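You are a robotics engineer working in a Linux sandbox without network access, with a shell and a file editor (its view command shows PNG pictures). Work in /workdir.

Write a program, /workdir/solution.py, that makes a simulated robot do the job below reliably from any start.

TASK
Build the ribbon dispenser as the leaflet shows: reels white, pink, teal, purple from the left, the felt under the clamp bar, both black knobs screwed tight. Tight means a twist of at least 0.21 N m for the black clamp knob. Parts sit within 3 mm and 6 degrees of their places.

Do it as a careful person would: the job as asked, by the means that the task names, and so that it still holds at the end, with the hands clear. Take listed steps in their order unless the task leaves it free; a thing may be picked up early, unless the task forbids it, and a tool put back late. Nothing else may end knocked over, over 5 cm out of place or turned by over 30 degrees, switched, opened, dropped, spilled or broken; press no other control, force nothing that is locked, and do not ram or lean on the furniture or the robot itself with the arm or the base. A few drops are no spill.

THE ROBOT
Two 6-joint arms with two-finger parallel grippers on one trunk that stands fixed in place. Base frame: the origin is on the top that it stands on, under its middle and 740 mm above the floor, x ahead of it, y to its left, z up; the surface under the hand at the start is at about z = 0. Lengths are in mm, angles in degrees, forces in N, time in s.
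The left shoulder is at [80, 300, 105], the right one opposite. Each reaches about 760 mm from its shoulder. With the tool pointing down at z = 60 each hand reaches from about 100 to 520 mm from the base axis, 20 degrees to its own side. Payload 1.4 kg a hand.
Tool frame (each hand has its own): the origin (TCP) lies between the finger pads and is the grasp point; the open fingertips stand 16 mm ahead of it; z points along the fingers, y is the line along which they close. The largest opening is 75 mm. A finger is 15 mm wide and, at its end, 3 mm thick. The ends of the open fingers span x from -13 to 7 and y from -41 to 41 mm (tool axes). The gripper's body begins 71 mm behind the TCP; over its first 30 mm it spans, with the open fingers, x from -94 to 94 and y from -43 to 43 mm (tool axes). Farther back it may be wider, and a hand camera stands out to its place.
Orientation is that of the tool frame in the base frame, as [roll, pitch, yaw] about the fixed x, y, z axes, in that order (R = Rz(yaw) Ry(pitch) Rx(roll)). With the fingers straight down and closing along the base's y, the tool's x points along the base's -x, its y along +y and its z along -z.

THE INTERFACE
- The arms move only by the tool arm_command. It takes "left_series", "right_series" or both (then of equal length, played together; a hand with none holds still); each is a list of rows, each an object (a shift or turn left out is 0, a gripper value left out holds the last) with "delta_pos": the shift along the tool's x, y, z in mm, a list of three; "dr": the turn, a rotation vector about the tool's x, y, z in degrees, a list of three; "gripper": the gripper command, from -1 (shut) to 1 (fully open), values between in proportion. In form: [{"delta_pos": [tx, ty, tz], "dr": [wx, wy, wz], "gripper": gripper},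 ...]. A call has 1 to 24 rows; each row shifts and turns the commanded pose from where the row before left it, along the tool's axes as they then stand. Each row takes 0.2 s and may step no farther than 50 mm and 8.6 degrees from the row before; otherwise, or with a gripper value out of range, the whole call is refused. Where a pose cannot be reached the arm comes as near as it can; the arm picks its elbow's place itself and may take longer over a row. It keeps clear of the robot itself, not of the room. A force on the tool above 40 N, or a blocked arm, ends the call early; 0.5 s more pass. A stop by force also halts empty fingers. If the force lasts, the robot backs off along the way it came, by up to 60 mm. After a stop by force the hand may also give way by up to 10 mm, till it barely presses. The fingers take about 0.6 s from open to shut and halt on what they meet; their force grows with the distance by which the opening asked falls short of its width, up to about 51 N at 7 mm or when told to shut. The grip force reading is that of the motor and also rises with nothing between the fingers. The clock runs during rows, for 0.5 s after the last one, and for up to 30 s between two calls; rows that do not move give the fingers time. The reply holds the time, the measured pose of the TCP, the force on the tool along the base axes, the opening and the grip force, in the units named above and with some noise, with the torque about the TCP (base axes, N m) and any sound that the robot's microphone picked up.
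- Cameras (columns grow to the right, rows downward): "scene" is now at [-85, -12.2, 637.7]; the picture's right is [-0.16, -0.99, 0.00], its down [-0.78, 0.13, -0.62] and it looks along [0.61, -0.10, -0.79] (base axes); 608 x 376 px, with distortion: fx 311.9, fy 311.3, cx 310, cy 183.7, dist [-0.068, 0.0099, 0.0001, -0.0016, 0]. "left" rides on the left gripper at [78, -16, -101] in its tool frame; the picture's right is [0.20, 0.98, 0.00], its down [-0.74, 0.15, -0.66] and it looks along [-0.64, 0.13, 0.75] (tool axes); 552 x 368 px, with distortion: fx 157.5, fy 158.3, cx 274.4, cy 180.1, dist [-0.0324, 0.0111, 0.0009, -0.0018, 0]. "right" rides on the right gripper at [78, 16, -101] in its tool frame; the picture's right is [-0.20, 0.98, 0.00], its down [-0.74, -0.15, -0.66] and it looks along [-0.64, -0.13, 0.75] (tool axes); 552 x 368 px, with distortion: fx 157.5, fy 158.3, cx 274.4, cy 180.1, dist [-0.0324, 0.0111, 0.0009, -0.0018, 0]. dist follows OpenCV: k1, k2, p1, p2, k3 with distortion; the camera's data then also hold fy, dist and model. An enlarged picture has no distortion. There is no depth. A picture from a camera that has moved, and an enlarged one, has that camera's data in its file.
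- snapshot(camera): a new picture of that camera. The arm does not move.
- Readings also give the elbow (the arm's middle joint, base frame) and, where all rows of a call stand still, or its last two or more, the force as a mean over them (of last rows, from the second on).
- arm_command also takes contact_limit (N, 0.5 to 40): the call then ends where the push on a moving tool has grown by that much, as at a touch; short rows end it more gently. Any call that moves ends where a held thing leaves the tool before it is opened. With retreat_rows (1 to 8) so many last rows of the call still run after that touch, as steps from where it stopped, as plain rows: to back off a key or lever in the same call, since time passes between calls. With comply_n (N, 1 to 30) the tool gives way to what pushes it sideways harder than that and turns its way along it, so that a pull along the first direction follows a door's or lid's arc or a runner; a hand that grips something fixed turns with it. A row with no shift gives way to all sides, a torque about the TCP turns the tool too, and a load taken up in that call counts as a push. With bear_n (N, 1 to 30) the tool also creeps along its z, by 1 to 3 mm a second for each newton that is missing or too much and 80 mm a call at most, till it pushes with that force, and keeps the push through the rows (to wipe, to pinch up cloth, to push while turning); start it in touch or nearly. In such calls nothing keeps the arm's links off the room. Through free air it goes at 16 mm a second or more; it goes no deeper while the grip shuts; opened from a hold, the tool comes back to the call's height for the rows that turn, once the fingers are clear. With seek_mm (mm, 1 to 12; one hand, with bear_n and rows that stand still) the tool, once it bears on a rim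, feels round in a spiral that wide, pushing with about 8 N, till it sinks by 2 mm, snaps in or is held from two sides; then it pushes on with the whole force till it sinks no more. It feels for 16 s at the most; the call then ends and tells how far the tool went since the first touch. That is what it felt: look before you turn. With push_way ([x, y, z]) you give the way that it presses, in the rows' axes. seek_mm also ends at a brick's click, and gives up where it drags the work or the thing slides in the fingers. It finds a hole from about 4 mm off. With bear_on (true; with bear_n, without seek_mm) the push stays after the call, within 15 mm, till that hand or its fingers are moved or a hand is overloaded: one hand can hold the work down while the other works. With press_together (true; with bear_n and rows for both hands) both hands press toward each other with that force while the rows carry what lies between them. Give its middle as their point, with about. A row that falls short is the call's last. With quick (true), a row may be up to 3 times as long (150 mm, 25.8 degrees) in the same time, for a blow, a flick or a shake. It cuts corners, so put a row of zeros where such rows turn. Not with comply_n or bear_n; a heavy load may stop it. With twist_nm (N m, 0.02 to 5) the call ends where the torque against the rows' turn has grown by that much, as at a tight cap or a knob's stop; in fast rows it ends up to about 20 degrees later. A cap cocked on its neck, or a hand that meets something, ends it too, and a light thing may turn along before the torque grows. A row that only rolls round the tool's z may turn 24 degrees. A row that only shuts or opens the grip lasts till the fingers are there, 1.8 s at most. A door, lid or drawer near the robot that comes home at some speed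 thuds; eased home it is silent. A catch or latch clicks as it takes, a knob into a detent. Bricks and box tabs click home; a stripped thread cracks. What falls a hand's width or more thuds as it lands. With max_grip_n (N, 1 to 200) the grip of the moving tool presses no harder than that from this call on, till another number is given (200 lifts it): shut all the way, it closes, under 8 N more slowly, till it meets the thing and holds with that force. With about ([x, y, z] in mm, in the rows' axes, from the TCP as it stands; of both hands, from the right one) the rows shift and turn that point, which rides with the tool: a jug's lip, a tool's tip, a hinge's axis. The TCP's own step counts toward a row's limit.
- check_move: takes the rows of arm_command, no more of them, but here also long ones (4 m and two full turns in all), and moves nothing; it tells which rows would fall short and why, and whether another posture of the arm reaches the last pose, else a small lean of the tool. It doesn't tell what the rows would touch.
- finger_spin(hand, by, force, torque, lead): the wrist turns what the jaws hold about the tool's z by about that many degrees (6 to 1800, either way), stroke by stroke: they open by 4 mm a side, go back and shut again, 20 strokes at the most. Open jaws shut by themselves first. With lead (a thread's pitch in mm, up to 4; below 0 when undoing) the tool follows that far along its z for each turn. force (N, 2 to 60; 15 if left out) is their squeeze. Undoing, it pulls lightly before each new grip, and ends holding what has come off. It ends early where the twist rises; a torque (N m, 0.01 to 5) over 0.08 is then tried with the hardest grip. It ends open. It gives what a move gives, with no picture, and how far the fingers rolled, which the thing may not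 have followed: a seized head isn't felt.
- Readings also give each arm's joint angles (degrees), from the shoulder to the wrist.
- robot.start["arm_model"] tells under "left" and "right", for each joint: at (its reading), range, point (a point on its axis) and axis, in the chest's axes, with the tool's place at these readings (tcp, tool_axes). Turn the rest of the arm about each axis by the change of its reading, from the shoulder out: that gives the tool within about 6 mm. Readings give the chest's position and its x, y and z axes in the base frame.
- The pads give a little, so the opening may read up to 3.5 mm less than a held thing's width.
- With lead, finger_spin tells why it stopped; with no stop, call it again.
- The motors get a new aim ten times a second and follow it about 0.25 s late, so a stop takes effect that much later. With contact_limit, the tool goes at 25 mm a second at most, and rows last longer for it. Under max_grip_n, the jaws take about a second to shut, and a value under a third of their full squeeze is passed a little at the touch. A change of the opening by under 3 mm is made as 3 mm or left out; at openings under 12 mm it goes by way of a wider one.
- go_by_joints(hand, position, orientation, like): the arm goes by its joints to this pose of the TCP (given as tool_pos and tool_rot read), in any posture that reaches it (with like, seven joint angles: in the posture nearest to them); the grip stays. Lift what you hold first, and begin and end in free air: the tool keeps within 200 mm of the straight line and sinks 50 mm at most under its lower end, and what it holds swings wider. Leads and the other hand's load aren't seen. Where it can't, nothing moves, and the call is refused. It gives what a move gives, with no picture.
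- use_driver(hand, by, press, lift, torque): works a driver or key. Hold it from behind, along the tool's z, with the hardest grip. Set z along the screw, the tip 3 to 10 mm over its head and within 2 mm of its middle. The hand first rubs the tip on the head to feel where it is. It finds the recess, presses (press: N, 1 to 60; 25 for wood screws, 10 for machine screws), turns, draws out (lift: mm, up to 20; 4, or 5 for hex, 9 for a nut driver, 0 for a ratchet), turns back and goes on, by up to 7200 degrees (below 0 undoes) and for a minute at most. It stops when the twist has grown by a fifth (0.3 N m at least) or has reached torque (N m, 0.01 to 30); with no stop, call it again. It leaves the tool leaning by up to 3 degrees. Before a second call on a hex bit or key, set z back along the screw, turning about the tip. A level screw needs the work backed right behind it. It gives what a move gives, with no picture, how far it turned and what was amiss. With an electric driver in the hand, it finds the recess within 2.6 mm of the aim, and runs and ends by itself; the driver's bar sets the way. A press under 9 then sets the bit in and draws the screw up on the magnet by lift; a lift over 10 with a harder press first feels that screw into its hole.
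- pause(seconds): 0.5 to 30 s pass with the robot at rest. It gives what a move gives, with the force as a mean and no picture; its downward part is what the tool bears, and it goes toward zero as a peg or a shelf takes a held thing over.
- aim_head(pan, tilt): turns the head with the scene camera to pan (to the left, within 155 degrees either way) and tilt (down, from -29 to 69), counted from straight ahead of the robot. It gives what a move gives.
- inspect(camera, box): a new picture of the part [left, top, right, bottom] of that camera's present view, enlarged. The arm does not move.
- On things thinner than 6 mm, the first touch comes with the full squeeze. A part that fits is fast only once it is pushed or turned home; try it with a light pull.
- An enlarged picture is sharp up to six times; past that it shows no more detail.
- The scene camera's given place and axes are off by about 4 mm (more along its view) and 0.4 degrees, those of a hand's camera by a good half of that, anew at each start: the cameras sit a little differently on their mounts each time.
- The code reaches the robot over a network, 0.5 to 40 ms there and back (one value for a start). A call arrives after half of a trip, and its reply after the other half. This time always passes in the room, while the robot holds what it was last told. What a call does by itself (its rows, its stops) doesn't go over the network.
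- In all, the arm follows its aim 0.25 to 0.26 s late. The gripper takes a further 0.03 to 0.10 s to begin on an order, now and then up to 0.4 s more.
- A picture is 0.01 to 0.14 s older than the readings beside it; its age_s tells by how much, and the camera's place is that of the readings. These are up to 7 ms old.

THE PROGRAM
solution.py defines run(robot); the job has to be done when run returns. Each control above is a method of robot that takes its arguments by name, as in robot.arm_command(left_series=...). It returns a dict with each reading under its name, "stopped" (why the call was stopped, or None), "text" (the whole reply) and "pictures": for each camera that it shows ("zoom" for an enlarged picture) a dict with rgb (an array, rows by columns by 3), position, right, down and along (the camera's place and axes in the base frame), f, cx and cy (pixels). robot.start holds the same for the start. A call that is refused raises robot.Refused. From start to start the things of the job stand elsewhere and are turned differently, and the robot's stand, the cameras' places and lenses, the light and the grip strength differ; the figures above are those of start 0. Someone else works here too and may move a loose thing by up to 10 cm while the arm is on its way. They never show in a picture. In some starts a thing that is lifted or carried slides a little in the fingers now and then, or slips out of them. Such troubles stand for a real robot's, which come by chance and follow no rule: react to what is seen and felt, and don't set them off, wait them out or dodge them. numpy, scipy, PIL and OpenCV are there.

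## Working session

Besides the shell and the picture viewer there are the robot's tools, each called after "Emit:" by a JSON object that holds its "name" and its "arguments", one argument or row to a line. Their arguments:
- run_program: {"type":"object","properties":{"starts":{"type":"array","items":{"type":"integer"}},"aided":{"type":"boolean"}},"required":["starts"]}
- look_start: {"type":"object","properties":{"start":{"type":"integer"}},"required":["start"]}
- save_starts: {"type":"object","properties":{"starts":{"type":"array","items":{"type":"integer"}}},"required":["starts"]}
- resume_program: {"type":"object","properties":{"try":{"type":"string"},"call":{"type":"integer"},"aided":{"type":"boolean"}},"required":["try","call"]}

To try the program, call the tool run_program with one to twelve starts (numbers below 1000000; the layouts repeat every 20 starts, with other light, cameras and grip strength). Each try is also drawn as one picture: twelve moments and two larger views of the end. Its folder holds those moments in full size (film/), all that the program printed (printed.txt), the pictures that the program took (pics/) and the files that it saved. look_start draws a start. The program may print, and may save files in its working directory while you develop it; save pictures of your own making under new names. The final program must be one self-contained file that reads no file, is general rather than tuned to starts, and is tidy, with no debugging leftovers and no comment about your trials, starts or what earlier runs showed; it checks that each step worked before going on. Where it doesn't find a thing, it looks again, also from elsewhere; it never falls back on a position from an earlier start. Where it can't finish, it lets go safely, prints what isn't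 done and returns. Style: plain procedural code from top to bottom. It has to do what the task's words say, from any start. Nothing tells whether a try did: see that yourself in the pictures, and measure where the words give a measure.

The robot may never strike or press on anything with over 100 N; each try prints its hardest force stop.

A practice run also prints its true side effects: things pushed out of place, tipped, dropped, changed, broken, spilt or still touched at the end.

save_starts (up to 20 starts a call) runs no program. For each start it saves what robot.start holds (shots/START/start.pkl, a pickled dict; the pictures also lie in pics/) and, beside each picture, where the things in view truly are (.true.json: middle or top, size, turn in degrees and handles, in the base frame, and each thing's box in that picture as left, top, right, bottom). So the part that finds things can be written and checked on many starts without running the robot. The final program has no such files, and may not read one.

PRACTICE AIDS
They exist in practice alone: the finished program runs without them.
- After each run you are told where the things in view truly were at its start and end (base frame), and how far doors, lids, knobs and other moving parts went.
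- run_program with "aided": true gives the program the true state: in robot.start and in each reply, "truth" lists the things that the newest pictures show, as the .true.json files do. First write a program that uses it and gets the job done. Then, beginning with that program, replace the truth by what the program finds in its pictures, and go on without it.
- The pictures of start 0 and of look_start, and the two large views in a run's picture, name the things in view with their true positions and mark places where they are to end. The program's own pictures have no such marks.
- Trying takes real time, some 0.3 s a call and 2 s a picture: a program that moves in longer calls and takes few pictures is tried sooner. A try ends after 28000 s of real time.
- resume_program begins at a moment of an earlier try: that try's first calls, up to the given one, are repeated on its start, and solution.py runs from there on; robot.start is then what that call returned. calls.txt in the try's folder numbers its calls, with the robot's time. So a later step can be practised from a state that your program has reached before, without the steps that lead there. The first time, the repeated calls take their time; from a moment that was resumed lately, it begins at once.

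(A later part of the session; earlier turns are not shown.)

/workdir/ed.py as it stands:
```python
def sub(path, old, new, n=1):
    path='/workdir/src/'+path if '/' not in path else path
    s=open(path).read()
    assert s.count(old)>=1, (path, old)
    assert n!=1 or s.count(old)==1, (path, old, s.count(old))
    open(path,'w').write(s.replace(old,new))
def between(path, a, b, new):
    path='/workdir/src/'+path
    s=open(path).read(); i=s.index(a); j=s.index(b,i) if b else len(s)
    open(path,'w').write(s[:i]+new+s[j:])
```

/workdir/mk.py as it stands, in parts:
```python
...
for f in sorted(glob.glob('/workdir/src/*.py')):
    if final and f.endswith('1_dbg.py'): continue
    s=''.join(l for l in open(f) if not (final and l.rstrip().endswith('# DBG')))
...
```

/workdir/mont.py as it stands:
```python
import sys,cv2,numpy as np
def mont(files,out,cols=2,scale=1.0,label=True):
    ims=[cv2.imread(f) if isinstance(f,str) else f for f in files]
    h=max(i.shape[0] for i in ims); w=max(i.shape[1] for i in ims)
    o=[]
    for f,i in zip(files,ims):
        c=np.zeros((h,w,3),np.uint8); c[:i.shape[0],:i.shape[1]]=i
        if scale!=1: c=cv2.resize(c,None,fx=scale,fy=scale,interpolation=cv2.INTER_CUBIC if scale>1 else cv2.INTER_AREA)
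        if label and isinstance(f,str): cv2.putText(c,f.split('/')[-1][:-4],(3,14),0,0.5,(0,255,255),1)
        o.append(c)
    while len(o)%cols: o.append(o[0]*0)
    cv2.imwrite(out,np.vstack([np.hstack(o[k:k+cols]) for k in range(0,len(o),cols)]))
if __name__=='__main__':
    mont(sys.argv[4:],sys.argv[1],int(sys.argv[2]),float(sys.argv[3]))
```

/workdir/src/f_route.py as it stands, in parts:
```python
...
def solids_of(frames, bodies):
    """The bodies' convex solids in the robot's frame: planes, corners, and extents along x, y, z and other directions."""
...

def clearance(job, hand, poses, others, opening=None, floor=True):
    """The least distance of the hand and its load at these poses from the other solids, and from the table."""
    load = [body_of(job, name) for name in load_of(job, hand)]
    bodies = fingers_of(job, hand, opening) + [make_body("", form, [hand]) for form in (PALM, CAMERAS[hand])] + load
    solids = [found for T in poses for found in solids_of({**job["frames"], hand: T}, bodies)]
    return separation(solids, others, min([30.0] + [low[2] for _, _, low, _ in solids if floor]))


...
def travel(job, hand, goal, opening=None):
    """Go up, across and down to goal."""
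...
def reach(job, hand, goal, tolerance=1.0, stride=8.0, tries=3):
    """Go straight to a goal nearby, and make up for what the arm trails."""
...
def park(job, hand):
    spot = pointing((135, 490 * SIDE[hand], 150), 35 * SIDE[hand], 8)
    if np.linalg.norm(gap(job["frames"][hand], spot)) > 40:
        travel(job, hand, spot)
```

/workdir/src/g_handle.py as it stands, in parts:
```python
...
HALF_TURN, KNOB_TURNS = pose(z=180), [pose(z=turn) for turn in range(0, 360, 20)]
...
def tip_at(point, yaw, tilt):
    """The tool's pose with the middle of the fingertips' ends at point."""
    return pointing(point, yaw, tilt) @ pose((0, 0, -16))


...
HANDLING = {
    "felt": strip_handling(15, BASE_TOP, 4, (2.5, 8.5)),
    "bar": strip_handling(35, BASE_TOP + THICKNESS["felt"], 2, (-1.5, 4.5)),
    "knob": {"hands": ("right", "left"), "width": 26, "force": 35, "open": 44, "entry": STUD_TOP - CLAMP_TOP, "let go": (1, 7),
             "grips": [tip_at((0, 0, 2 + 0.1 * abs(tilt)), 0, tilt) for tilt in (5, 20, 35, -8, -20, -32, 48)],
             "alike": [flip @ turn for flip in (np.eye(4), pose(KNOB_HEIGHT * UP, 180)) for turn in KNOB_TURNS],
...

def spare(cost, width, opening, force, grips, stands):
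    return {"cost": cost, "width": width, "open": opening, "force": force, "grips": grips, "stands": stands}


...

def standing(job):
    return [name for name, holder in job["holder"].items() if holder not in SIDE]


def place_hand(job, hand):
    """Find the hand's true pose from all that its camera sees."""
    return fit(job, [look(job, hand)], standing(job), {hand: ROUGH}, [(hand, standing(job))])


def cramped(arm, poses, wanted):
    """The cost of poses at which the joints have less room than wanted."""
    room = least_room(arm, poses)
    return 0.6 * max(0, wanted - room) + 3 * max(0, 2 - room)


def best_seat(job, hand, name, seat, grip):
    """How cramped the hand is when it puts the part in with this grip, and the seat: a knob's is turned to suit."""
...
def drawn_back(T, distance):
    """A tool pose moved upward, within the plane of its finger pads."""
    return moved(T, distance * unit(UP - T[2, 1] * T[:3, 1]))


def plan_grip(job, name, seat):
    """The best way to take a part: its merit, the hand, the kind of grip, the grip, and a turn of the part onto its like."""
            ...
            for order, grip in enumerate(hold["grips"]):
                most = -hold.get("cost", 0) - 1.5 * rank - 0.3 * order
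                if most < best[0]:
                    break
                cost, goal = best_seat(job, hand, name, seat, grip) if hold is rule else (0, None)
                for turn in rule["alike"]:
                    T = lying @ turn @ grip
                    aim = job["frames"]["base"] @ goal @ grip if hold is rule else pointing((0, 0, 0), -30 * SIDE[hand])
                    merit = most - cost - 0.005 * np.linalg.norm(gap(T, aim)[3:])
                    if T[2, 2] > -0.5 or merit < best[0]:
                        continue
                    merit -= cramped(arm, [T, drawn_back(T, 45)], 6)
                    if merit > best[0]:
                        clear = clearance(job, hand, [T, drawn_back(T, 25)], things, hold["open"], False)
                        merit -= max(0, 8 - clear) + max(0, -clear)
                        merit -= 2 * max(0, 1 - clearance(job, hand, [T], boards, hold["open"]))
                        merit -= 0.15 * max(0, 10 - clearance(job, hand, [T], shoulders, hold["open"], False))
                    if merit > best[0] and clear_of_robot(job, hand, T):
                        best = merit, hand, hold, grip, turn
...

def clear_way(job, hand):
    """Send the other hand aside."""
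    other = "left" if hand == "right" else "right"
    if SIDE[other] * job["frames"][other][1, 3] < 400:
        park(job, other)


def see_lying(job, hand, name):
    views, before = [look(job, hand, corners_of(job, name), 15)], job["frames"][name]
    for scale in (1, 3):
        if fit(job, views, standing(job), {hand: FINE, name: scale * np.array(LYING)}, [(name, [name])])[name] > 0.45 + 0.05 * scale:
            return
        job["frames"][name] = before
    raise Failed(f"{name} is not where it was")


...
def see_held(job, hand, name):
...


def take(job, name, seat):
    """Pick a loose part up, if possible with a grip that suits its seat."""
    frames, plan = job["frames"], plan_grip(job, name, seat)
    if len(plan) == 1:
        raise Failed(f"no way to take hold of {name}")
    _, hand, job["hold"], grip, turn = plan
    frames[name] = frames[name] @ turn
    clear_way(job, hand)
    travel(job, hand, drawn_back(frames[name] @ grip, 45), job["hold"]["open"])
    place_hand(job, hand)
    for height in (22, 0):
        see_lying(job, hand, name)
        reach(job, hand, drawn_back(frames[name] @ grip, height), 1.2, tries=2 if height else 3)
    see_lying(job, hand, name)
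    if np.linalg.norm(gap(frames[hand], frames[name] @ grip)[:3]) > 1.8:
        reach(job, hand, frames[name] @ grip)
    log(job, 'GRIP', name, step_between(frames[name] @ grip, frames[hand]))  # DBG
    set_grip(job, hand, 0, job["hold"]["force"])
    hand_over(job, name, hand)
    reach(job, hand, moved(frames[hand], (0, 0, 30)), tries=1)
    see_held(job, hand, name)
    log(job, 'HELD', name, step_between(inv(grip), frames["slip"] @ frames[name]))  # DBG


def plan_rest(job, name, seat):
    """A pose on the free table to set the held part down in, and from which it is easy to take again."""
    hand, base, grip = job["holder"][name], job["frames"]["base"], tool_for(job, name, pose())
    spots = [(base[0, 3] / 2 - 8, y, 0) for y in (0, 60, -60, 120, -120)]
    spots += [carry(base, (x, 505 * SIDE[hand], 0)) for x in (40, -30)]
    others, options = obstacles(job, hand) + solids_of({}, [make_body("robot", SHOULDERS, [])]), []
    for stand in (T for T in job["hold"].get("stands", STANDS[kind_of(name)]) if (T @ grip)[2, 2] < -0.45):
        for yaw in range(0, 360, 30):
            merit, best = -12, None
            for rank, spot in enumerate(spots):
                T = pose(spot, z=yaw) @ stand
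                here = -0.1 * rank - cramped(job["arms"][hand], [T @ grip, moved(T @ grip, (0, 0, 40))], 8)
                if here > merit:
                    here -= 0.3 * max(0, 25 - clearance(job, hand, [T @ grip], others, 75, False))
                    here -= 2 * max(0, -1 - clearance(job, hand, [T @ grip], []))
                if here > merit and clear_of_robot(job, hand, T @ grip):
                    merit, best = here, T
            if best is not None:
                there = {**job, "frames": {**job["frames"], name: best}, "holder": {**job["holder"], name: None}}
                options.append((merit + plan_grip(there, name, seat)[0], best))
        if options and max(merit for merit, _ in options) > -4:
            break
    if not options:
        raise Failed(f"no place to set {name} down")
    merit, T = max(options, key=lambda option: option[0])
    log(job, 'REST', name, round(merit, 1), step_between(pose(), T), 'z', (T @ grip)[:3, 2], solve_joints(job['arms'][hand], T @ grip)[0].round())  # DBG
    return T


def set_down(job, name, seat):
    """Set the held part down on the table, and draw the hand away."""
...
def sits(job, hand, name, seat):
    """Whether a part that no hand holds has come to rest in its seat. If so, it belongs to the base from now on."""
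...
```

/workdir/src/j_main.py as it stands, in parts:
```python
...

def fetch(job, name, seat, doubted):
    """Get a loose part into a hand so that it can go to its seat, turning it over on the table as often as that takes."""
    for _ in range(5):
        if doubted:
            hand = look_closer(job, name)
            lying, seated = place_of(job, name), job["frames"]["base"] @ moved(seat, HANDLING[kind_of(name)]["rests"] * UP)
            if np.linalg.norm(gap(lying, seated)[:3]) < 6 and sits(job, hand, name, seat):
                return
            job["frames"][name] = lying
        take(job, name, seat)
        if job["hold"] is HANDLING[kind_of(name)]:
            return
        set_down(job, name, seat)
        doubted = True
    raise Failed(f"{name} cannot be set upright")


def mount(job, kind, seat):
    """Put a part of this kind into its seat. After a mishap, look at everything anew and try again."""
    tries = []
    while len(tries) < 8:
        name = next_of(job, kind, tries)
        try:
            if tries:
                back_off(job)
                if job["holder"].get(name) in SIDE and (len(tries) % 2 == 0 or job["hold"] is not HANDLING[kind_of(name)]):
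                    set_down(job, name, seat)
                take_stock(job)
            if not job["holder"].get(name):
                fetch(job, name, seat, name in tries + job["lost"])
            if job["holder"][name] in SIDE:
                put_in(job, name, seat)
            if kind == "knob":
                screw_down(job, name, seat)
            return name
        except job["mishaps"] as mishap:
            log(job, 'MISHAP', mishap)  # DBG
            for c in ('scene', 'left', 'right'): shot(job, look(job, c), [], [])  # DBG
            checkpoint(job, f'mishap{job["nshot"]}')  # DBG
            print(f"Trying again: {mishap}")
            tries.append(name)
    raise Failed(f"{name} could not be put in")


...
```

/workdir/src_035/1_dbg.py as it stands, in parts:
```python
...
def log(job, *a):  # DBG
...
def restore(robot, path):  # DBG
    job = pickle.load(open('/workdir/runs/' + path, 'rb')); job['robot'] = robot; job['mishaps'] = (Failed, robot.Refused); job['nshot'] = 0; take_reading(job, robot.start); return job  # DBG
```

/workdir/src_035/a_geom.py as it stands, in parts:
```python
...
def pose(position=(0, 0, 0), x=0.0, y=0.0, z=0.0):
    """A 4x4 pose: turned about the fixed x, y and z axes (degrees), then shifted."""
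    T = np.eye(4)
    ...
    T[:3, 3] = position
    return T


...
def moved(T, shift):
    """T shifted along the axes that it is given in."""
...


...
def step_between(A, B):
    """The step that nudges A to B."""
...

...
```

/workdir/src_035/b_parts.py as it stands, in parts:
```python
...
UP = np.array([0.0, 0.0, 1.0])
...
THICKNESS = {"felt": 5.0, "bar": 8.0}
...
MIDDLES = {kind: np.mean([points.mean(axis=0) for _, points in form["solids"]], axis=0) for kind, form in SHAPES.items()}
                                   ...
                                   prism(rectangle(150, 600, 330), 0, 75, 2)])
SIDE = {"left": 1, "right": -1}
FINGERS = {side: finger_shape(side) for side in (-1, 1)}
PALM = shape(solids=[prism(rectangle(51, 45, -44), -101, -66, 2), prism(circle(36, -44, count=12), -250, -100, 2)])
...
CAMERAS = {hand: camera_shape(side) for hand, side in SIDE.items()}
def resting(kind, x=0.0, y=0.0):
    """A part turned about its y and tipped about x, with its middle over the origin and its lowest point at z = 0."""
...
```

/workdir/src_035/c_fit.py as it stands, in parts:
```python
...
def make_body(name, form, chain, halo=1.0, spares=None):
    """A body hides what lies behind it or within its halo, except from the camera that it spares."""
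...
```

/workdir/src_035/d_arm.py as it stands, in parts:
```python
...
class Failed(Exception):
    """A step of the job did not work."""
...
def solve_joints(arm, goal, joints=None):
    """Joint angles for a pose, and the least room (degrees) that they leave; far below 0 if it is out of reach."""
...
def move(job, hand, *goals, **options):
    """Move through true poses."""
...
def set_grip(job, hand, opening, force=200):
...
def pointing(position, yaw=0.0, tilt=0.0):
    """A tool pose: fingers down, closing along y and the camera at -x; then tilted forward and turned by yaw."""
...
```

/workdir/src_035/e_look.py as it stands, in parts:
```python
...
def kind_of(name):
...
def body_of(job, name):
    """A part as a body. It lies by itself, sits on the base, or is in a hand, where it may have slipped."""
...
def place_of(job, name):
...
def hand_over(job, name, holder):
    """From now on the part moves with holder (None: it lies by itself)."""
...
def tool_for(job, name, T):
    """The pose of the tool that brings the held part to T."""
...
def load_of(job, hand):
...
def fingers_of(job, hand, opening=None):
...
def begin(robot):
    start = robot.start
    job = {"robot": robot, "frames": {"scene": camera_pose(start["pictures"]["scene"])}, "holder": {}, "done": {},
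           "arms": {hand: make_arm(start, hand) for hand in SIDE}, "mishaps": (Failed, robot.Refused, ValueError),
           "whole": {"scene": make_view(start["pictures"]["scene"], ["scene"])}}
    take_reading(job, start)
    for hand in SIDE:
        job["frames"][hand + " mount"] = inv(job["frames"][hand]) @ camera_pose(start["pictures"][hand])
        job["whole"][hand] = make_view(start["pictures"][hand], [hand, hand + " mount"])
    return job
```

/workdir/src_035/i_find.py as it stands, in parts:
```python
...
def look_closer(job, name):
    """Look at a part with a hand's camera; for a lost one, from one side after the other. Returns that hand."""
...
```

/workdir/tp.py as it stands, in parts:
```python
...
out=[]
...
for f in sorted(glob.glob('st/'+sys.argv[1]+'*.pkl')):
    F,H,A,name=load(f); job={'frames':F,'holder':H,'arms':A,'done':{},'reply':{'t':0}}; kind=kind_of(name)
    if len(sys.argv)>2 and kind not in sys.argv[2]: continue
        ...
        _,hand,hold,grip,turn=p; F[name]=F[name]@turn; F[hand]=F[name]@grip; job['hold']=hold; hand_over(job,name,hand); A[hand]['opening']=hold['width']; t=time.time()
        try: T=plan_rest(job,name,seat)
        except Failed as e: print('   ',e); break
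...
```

View /tmp/m.png

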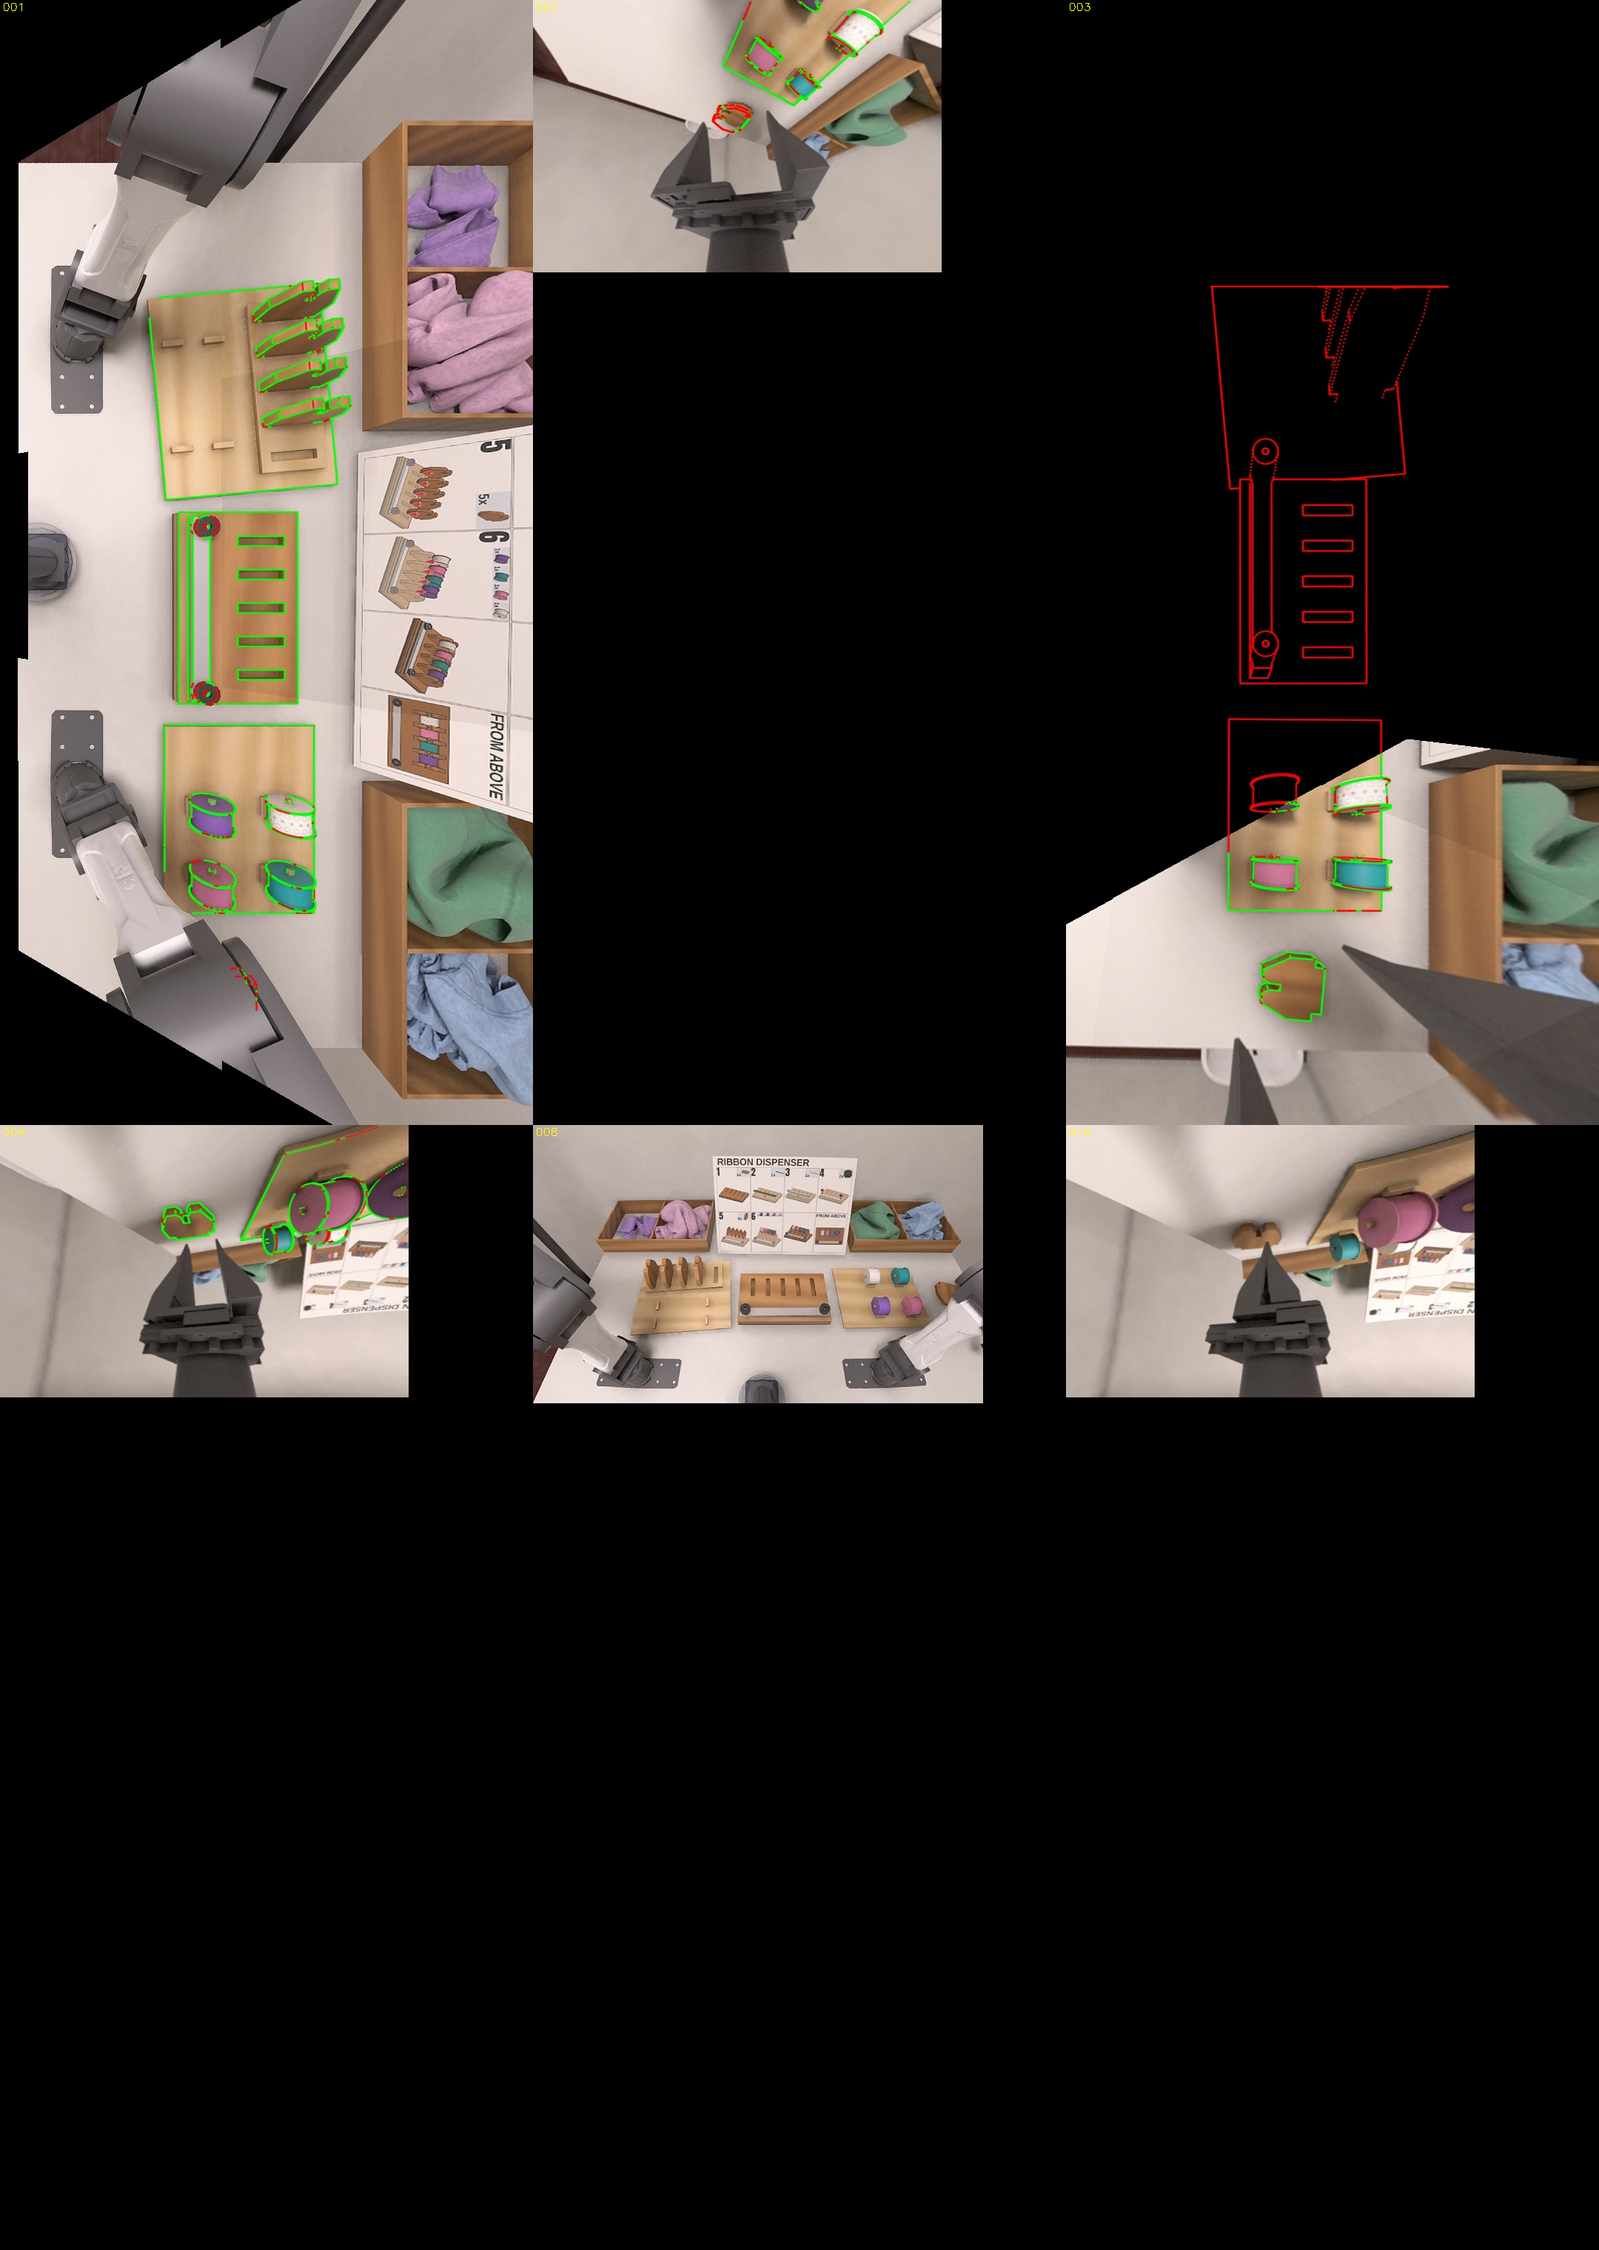

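```bash
cd /workdir && python3 mont.py /tmp/m.png 2 1 runs/037_start2/o/006.jpg runs/037_start2/o/007.jpg
```

```text
(no output)
```

View /tmp/m.png

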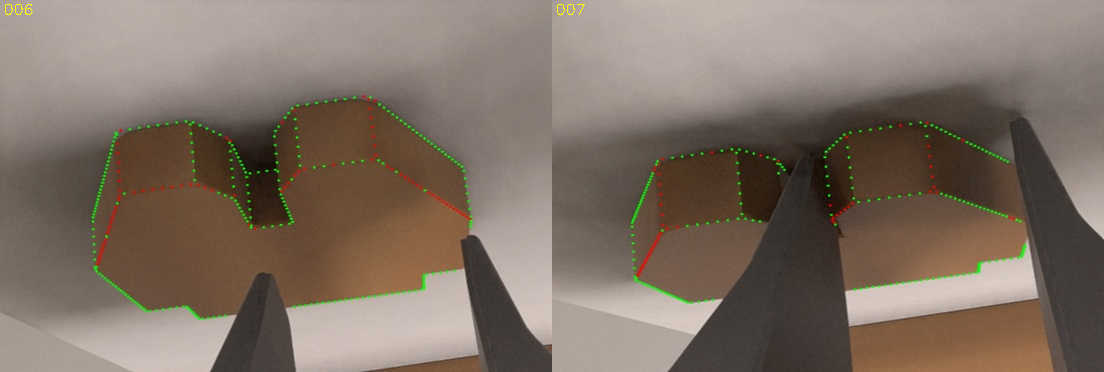

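```bash
cd /workdir && python3 - <<'E'
from ed import *
between('g_handle.py','def spare(cost','def standing(job)','''def spare(cost, width, opening, force, grips, stands, passes=False):
    return {"cost": cost, "width": width, "open": opening, "force": force, "grips": grips, "stands": stands, "passes": passes}


def by_faces(tilts):
    return [pose(MIDDLES["upright"]) @ pointing((0, 0, 0), 0, tilt) @ pose((0, 0, -28)) for tilt in tilts]


def by_tab(tilts):
    return [tip_at((0, 0, 4), 90, tilt) @ pose((0, 0, 2)) for tilt in tilts]


# Ways to set a part down so that it can be taken to its seat. For a part that has fallen there are spare grips: from
# these it is passed to the other hand, or set down in a way that brings it a step nearer.
STANDS = {**{strip: [resting(strip, y=y) for y in (0, 45, -45)] for strip in THICKNESS},
          "knob": [resting("knob", x) @ turn for x in (0, 35) for turn in KNOB_TURNS[:18 if x else 1]],
          "upright": [resting("upright")], "reel": [resting("reel", x, y) for x in (0, 15, -15) for y in (0, 20, -20)]}
SPARE_GRIPS = {
    **{strip: [spare(10, thickness, 24, 15, [pose(MIDDLES[strip], y=y) @ tip_at((0, 24, 0), -90, 10) for y in (90, -90)],
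                     STANDS[strip])] for strip, thickness in THICKNESS.items()},
    "knob": [spare(10, 26, 38, 35, [tip_at(MIDDLES["knob"], 0, tilt) @ pose((0, 0, 6)) for tilt in (70, 85, -70)], STANDS["knob"]),
             spare(15, 13, 24, 25, [pose(MIDDLES["knob"], x=90) @ tip_at((0, 0, tip), 0, 0) for tip in (-3, 5)],
                   [resting("knob", 90)])],
    "upright": [spare(8, 11.5, 28, 200, by_faces((50, -45, 0)), STANDS["upright"]),
                spare(10, 59, 75, 50, by_tab((-90, -105, -120, -75)), [resting("upright", x) for x in (90, -90)], True),
                spare(11, 11.5, 28, 200, by_faces((135, -135, 180, 90, -90)), [resting("upright", y=y) for y in (90, -90, 180)], True),
                spare(15, 59, 75, 50, by_tab((90, 110, 125)), [resting("upright", x) for x in (90, -90)], True)],
    "reel": [spare(10, 51, 68, 20, [tip_at((0, -14.3 * np.sign(tilt), 0), 90, tilt) @ pose((0, 0, 9)) for tilt in (45, -45, 55)],
                   STANDS["reel"]),
             spare(12, 47, 68, 20, [tip_at((0, 0, -4), 90, tilt) for tilt in (0, -20)], STANDS["reel"])]}


''')
sub('f_route.py','''    load = [body_of(job, name) for name in load_of(job, hand)]
    bodies = fingers_of(job, hand, opening) + [make_body("", form, [hand]) for form in (PALM, CAMERAS[hand])] + load
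''','''    bodies = bodies_of_hand(job, hand, opening) + [body_of(job, name) for name in load_of(job, hand)]
''')
sub('f_route.py','''def clearance(job,''','''def bodies_of_hand(job, hand, opening=None):
    return fingers_of(job, hand, opening) + [make_body("", form, [hand]) for form in (PALM, CAMERAS[hand])]


def clearance(job,''')
sub('b_parts.py','SIDE = {"left": 1, "right": -1}','SIDE, OTHER = {"left": 1, "right": -1}, {"left": "right", "right": "left"}')
between('g_handle.py','def clear_way(','def see_lying(','''def clear_way(job, hand):
    """Send the other hand aside."""
    if -SIDE[hand] * job["frames"][OTHER[hand]][1, 3] < 400:
        park(job, OTHER[hand])


''')
between('g_handle.py','def take(job','def plan_rest(','''def close_on(job, hand, name, hold, grip):
    """Bring the open hand to a part, guided by its camera, and shut it."""
    frames = job["frames"]
    travel(job, hand, drawn_back(frames[name] @ grip, 45), hold["open"])
    place_hand(job, hand)
    for height in (22, 0):
        see_lying(job, hand, name)
        reach(job, hand, drawn_back(frames[name] @ grip, height), 1.2, tries=2 if height else 3)
    see_lying(job, hand, name)
    if np.linalg.norm(gap(frames[hand], frames[name] @ grip)[:3]) > 1.8:
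        reach(job, hand, frames[name] @ grip)
    log(job, 'GRIP', name, step_between(frames[name] @ grip, frames[hand]))  # DBG
    set_grip(job, hand, 0, hold["force"])
    job["hold"] = hold
    hand_over(job, name, hand)


def take(job, name, seat):
    """Pick a loose part up, if possible with a grip that suits its seat."""
    frames, plan = job["frames"], plan_grip(job, name, seat)
    if len(plan) == 1:
        raise Failed(f"no way to take hold of {name}")
    _, hand, hold, grip, turn = plan
    frames[name] = frames[name] @ turn
    job["misses"].append(frames[name] @ grip)
    clear_way(job, hand)
    close_on(job, hand, name, hold, grip)
    reach(job, hand, moved(frames[hand], (0, 0, 30)), tries=1)
    see_held(job, hand, name)
    job["misses"] = []
    log(job, 'HELD', name, step_between(inv(grip), frames["slip"] @ frames[name]))  # DBG


def plan_pass(job, name, seat):
    """A pose in which both hands can hold the part, the other hand's grip, and a turn of the part onto its like."""
    giver, rule, held = job["holder"][name], HANDLING[kind_of(name)], tool_for(job, name, pose())
    taker, giving, best = OTHER[giver], solids_of({giver: held}, bodies_of_hand(job, giver, 75)), (-15, None)
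    for grip in rule["grips"]:
        for turn in rule["alike"]:
            apart = clearance(job, taker, [turn @ grip], giving, rule["open"], False)
            most = -best_seat(job, taker, name, seat, grip)[0] - 0.2 * (30 - apart) - 2 * max(0, 15 - apart)
            for angles in Rotation.random(1500, 0).as_euler("xyz", degrees=True) if most > best[0] else []:
                T = pose((300, 0, 185), *angles) @ pose(-MIDDLES[kind_of(name)])
                tools = {giver: T @ held, taker: T @ turn @ grip}
                if all(A[2, 2] < -0.3 and SIDE[hand] * A[1, 2] < -0.2 for hand, A in tools.items()):
                    merit = most - sum(0.2 * cramped(job["arms"][hand], [A, drawn_back(A, 60)], 30) for hand, A in tools.items())
                    best = max(best, (merit, (T, grip, turn)), key=lambda option: option[0])
    log(job, 'PASS', name, round(best[0], 1), *([] if best[1] is None else [f"{h} {A[:3, 2]} {solve_joints(job['arms'][h], A)[0].round()}" for h, A in ((giver, best[1][0] @ held), (taker, best[1][0] @ best[1][2] @ best[1][1]))]))  # DBG
    return best[1]


def pass_on(job, name, T, grip, turn):
    """Hold the part out at T for the other hand, and let go when that has it."""
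    frames, giver = job["frames"], job["holder"][name]
    travel(job, giver, tool_for(job, name, T))
    place_hand(job, giver)
    see_held(job, giver, name)
    hand_over(job, name, None)
    frames[name] = frames[name] @ turn
    try:
        close_on(job, OTHER[giver], name, HANDLING[kind_of(name)], grip)
        see_held(job, OTHER[giver], name)
    except job["mishaps"]:
        hand_over(job, name, giver)
        raise
    set_grip(job, giver, min(75, job["arms"][giver]["opening"] + 18))
    move(job, giver, frames[giver] @ pose((0, 0, -50)), stride=8)
    see_held(job, OTHER[giver], name)


''')
sub('g_handle.py','''                    merit = most - cost - 0.005 * np.linalg.norm(gap(T, aim)[3:])
''','''                    merit = most - cost - 0.005 * np.linalg.norm(gap(T, aim)[3:])
                    merit -= 3 * sum(np.linalg.norm(gap(T, miss)) < 18 for miss in job["misses"])
''')
sub('e_look.py','"holder": {}, "done": {},','"holder": {}, "done": {}, "misses": [],')
between('j_main.py','def fetch(','def mount(','''def fetch(job, name, seat, doubted):
    """Get a loose part into a hand so that it can go to its seat: straight away, by way of the other hand, or after
    turning it over on the table."""
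    for _ in range(4):
        if doubted:
            hand = look_closer(job, name)
            lying, seated = place_of(job, name), job["frames"]["base"] @ moved(seat, HANDLING[kind_of(name)]["rests"] * UP)
            if np.linalg.norm(gap(lying, seated)[:3]) < 6 and sits(job, hand, name, seat):
                return
            job["frames"][name] = lying
        take(job, name, seat)
        plan = job["hold"].get("passes") and plan_pass(job, name, seat)
        if plan:
            pass_on(job, name, *plan)
        if job["hold"] is HANDLING[kind_of(name)]:
            return
        set_down(job, name, seat)
        doubted = True
    raise Failed(f"{name} cannot be set upright")


''')
sub('1_dbg.py',"job['nshot'] = 0;","job['nshot'] = 0; job.setdefault('misses', []);")
E
python3 - <<'E'
s=open('/workdir/tp.py').read()
s=s.replace("'done':{},","'done':{},'misses':[],").replace("        try: T=plan_rest","        if hold.get('passes'):\n            r=plan_pass(job,name,seat); print('   ',out[-1],round(time.time()-t))\n            if r: break\n        try: T=plan_rest")
open('/workdir/tp.py','w').write(s)
E
export OMP_NUM_THREADS=1 OPENBLAS_NUM_THREADS=1; time python3 tp.py 034 upright 2>&1 | cut -c1-170 | grep -v "cost 0 tilt 25" | sed -n 4,40p
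```

```text
034_start1_61 upright 2 [386.62 167.18  22.02  90.    -2.24  -2.22]
    PLAN upright 2 -10.6 left cost 10 tilt 90 z [ 0.  0. -1.] [ 16.  18. 104.  58.  90. 103.] 0
    PASS upright 2 -0.4 left [-0.02 -0.8  -0.6 ] [ 22.   4. 114.  37.  41.  87.] right [ 0.87  0.28 -0.41] [ 61. -20. 126.  15. 129.  62.] 2
034_start2_59 upright 1 [321.05 213.14  21.98  89.96   3.39   3.51]
    PLAN upright 1 -10.6 left cost 10 tilt 90 z [ 0.  0. -1.] [ 10.   2. 124.  55.  90. 105.] 0
    PASS upright 1 -0.4 left [-0.02 -0.8  -0.6 ] [ 22.   4. 114.  37.  41.  87.] right [ 0.87  0.28 -0.41] [ 61. -20. 127.  15. 129.  62.] 2
034_start2_91 upright 4 [289.48 135.68  27.35  87.46 -17.75 -16.75]
    PLAN upright 4 -17.8 left cost 10 tilt 90 z [ 0.01 -0.02 -1.  ] [ 27.   3. 121.  55.  89.  95.] 0
    PASS upright 4 -0.4 left [-0.02 -0.8  -0.6 ] [ 22.   4. 114.  37.  41.  87.] right [ 0.87  0.28 -0.41] [ 61. -20. 127.  15. 129.  62.] 2
034_start3_59 upright 1 [325.9  180.16   7.57  -0.8    8.55   5.44]
034_start3_91 upright 4 [345. 193. 100.   0.   0.   0.]
034_start4_47 upright 3 [302.2  -78.28  30.12  90.61   0.02   1.11]
    PLAN upright 3 -11.8 right cost 10 tilt 90 z [ 0.01  0.01 -1.  ] [ 47.  20. 100.  60.  90. -43.] 0
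    PASS upright 3 -0.9 right [-0.17  0.82 -0.54] [ 21.   8. 114.  44.  34.  95.] left [ 0.66 -0.31 -0.68] [ 52. -11. 109.  38. 109.  66.] 3
034_start4_79 upright 4 [325.29  52.41   0.47   0.04   0.02 179.77]
034_start5_42 upright 3 [357.5    3.08  29.79  89.24 -13.51 -13.5 ]
    PLAN upright 3 -10.8 left cost 10 tilt 105 z [-0.08 -0.25 -0.97] [ 34.  27.  93.  55.  76. 107.] 0
    PASS upright 3 -1.2 left [-0.17 -0.9  -0.41] [ 19.  13. 112.  37.  25.  79.] right [ 0.87  0.28 -0.41] [ 61. -20. 126.  15. 129.  62.] 2
034_start5_74 upright 4 [ 376.99  283.84   18.89  -52.96    0.61 -171.97]
    PLAN upright 4 -0.7 left cost 0 tilt 40 z [ 0.1   0.01 -0.99] [ 3. 26. 87. 62. 91.  2.] 0
034_start6_26 upright 2 [383.5   28.09  29.78  89.94  -2.3   -2.15]
    PLAN upright 2 -12.7 right cost 10 tilt 75 z [ 0.01  0.26 -0.97] [ 45.  40.  69.  60.  80. -41.] 0
    PASS upright 2 -0.1 right [ 0.11  0.73 -0.68] [28.  7. 98. 42. 54. 48.] left [ 0.85 -0.24 -0.47] [ 79.  -1. 123.  17. 142. -89.] 2
034_start6_58 upright 3 [349.83 -60.01  10.47  -0.02   1.19   0.31]
034_start8_54 upright 2 [375.44 177.76  21.96  90.03   1.03   1.09]
    PLAN upright 2 -10.6 left cost 10 tilt 90 z [ 0.  0. -1.] [ 15.  15. 108.  57.  90. 106.] 0
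    PASS upright 2 -0.4 left [-0.02 -0.8  -0.6 ] [ 22.   4. 114.  37.  41.  87.] right [ 0.87  0.28 -0.41] [ 61. -20. 126.  15. 129.  62.] 2
real	0m17.276s
user	0m17.157s
sys	0m0.051s
```

```bash
cd /workdir && python3 - <<'E'
from ed import *
sub('g_handle.py','SIDE[hand] * A[1, 2] < -0.2 for hand','SIDE[hand] * A[1, 2] < -0.45 for hand')
sub('g_handle.py','T = pose((300, 0, 185), *angles)','T = pose((320, 0, 190), *angles)')
sub('g_handle.py','Rotation.random(1500, 0)','Rotation.random(3000, 0)')
E
export OMP_NUM_THREADS=1 OPENBLAS_NUM_THREADS=1; time python3 tp.py 034 upright 2>&1 | cut -c1-170 | grep -E "PASS|REST" | sort | uniq
```

```text
    PASS upright 1 -3.4 left [-0.14 -0.76 -0.63] [21. 20. 89. 58. 40. 60.] right [ 0.48  0.51 -0.72] [  63.  -13.  119.   31.  101. -103.] 2
    PASS upright 2 -1.5 right [ 0.11  0.73 -0.68] [27. 11. 92. 45. 53. 46.] left [ 0.58 -0.47 -0.67] [ 67. -10. 122.  24. 111. -99.] 2
    PASS upright 2 -3.4 left [-0.14 -0.76 -0.63] [21. 20. 89. 58. 40. 60.] right [ 0.48  0.51 -0.72] [  63.  -13.  119.   31.  101. -103.] 2
    PASS upright 3 -2.5 left [-0.22 -0.72 -0.66] [ 20.  10. 102.  65.  42. 107.] right [ 0.44  0.71 -0.55] [ 31. -12. 121.  17.  68.  69.] 3
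    PASS upright 3 -2.6 right [ 0.06  0.69 -0.72] [ 23.  -2. 114.  44.  52. 110.] left [ 0.62 -0.59 -0.52] [ 40. -16. 122.  15.  87.  56.] 2
    PASS upright 4 -3.4 left [-0.14 -0.76 -0.63] [21. 20. 89. 58. 40. 60.] right [ 0.48  0.51 -0.72] [  63.  -13.  119.   31.  101. -103.] 2
real	0m17.240s
user	0m17.197s
sys	0m0.043s
```

Emit:
{"name": "resume_program", "arguments": {
  "try": "036_start2",
  "call": 338
}}

```text
start 2: the program ran to its end; ended at 474 s after 72 calls; force stops 0; side effects: none; picture: runs/038_start2/film.png
truly, at the start (base frame, mm): wooden upright middle [326.0, 324.0, 47.0], turned -85.0 degrees; wooden upright middle [330.0, 278.0, 47.0], turned -85.0 degrees; wooden upright middle [334.0, 232.0, 47.0], turned -85.0 degrees; wooden upright middle [338.0, 186.0, 47.0], turned -85.0 degrees; wooden upright middle [342.0, 140.0, 47.0], turned -85.0 degrees; white lace reel middle [325.0, -325.0, 34.0], turned 0.0 degrees; teal ribbon reel middle [325.0, -415.0, 34.0], turned 0.0 degrees; purple ribbon reel middle [225.0, -325.0, 34.0], turned 0.0 degrees; green felt strip middle [190.0, 219.0, 19.0], turned -85.0 degrees; silver clamp bar middle [245.0, 224.0, 20.0], turned -85.0 degrees; black clamp knob middle [129.0, -247.0, 7.0], turned 57.0 degrees; black clamp knob middle [306.0, -246.0, 15.0], turned 47.0 degrees; board of uprights middle [279.0, 227.0, 8.0], turned -85.0 degrees; small pink lace top middle [552.0, 277.0, 31.0], its own corners (two of the hem, then the upper outer ends) [[568.0, 350.0, 10.0], [616.0, 185.0, 2.0], [547.0, 252.0, 1.0], [533.0, 273.0, 1.0]], the middle of its top edge [612.0, 247.0, 2.0], 15% lying open; board of reels middle [275.0, -345.0, 7.0], turned -90.0 degrees; green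 shorts middle [546.0, -388.0, 37.0], its own corners (two of the hem, then the upper outer ends) [[508.0, -364.0, 1.0], [527.0, -450.0, 2.0], [577.0, -412.0, 2.0], [592.0, -363.0, 1.0]], the middle of its top edge [638.0, -382.0, 6.0], 24% lying open
truly, at the end (base frame, mm): wooden upright middle [326.0, 324.0, 47.0], turned -85.0 degrees; wooden upright middle [330.0, 278.0, 47.0], turned -85.0 degrees; wooden upright middle [334.0, 232.0, 47.0], turned -85.0 degrees; wooden upright middle [338.0, 186.0, 47.0], turned -85.0 degrees; wooden upright middle [294.0, -147.0, 51.0], turned 90.0 degrees; white lace reel middle [325.0, -325.0, 34.0], turned 0.0 degrees; pink ribbon reel middle [225.0, -415.0, 34.0], turned 0.0 degrees; teal ribbon reel middle [325.0, -415.0, 34.0], turned 0.0 degrees; purple ribbon reel middle [225.0, -325.0, 34.0], turned 0.0 degrees; green felt strip middle [210.0, -60.0, 27.0], turned -90.0 degrees; silver clamp bar middle [210.0, -59.0, 33.0], turned -90.0 degrees; black clamp knob middle [210.0, -164.0, 49.0], turned 18.0 degrees; black clamp knob middle [210.0, 44.0, 49.0], turned 112.0 degrees; dispenser base middle [265.0, -60.0, 25.0], turned -90.0 degrees; board of reels middle [275.0, -345.0, 7.0], turned -90.0 degrees; dispenser leaflet middle [529.0, -65.0, 133.0], turned -91.0 degrees
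OK
```

```bash
cd /workdir && grep -E "PLAN|PASS|GRIP|HELD|grip |travel|MISS|FINAL" runs/038_start2/log.txt | cut -c1-150; awk '/GRIP/{n++} n==2' runs/038_start2/log.txt | grep -E "fit|send" | head -6 | cut -c1-150
```

```text
 375.5 grip left 42 -> 41.6 0.0 F [-0.7, 0.2, -0.6] 
 376.6 grip right 42 -> 42.2 0.1 F [-0.1, 0.6, -0.4] 
 378.4 travel right z 91 150 clear 30.0 room 11.5
 384.9 travel right z 150 160 clear 30.0 room 11.2
 399.5 PLAN upright 5 -11.7 right cost 10 tilt 90 z [-0. -0. -1.] [-44.  29.  92.  59.  90. -39.]
 399.5 travel right z 161 65 clear 30.0 room 11.9
 417.5 GRIP upright 5 [-1.16  0.46 -0.62 -0.02 -0.05 -0.13]
 419.1 grip right 0 -> 58.8 53.1 F [2.8, -1.8, 2.7] 
 420.4 HELD upright 5 [-0.24 -0.19  1.18  0.06  0.05 -0.29]
 420.4 PASS upright 5 -3.0 right [ 0.05  0.69 -0.72] [ 23.  -1. 114.  44.  52. 109.] left [ 0.71 -0.54 -0.46] [ 44. -19. 126.  10.  96.  57.]
 420.4 travel right z 103 173 clear 30.0 room 8.7
 428.0 travel left z 152 227 clear 18.8 room 10.4
 441.6 GRIP upright 5 [-0.08 -1.4  -0.71  0.02 -0.08 -0.15]
 442.5 grip left 0 -> 11.2 52.7 F [-0.8, -0.5, 0.4] 
 443.6 grip right 75 -> 74.8 0.1 F [1.2, -1.2, 0.4] 
 445.5 travel right z 201 150 clear 30.0 room 4.5
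 450.5 travel left z 197 124 clear 30.0 room 11.6
 457.2 MISS [ 0.24 -1.82  1.46 -0.37 -0.37  0.03] 3.1 hover 0
 459.5 MISS [ 0.81  3.39 -4.62  0.53  0.3   0.12] 5.8 hover 0
 462.4 MISS [ 0.81 -1.15  0.29 -0.16 -0.24  0.02] 1.9 hover 0
 465.1 MISS [-0.5   1.08  0.62  0.17 -0.04  0.04] 1.8 hover 0
 467.5 MISS [ 0.39 -0.07  0.6  -0.14 -0.22 -0.01] 0.6 hover 0
 468.9 MISS [-0.12 -0.34 -0.87  0.13  0.23 -0.01] -0.7 dip 0
 470.6 MISS [-0.56 -0.47 -0.31 -0.4   0.29 -0.1 ] -0.2 lower 0
 471.8 grip left 20.5 -> 20.4 0.0 F [0.5, -1.4, 0.8] 
 473.5 FINAL upright 5 [ 0.26 -0.2  -1.08 -0.06  0.41 -0.13] 0.9
 442.5 fit {'upright 5': 0.87} slip: [-0.42 -0.04 -0.03 -0.22  0.09 -0.02] +-[0.23 0.2  0.6  0.18 0.71 0.23]
 445.5 send right 7 at [331.81 -73.4  201.09] lag [-1.15 -1.01  3.6   0.25 -0.58  0.08] F [-0.5, 1.0, -0.8] w 74.8  ["right joints allow a turn about 
 445.5 fit {'upright 5': 0.88} slip: [ 0.03 -0.01 -0.18 -0.02 -0.14 -0.05] +-[0.24 0.19 0.63 0.17 0.68 0.21]
 450.5 send right 21 at [ 136.28 -488.11  149.92] lag [-1.27 -1.83  0.06 -0.24 -0.53 -0.08] F [0.3, 1.4, -0.5] w 74.8  ["right joints allow a turn abo
 454.4 send left 15 at [ 308.07 -145.72  108.65] lag [ 3.17  0.32  0.96 -0.41  0.07  0.17] F [-3.6, 10.5, -0.1] w 11.2  ["left joints allow a turn abo
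 454.4 fit {'upright 5': 0.92} slip: [-0.04  0.04  0.05  0.07 -0.06 -0.01] +-[0.25 0.19 0.69 0.16 0.76 0.21]
```

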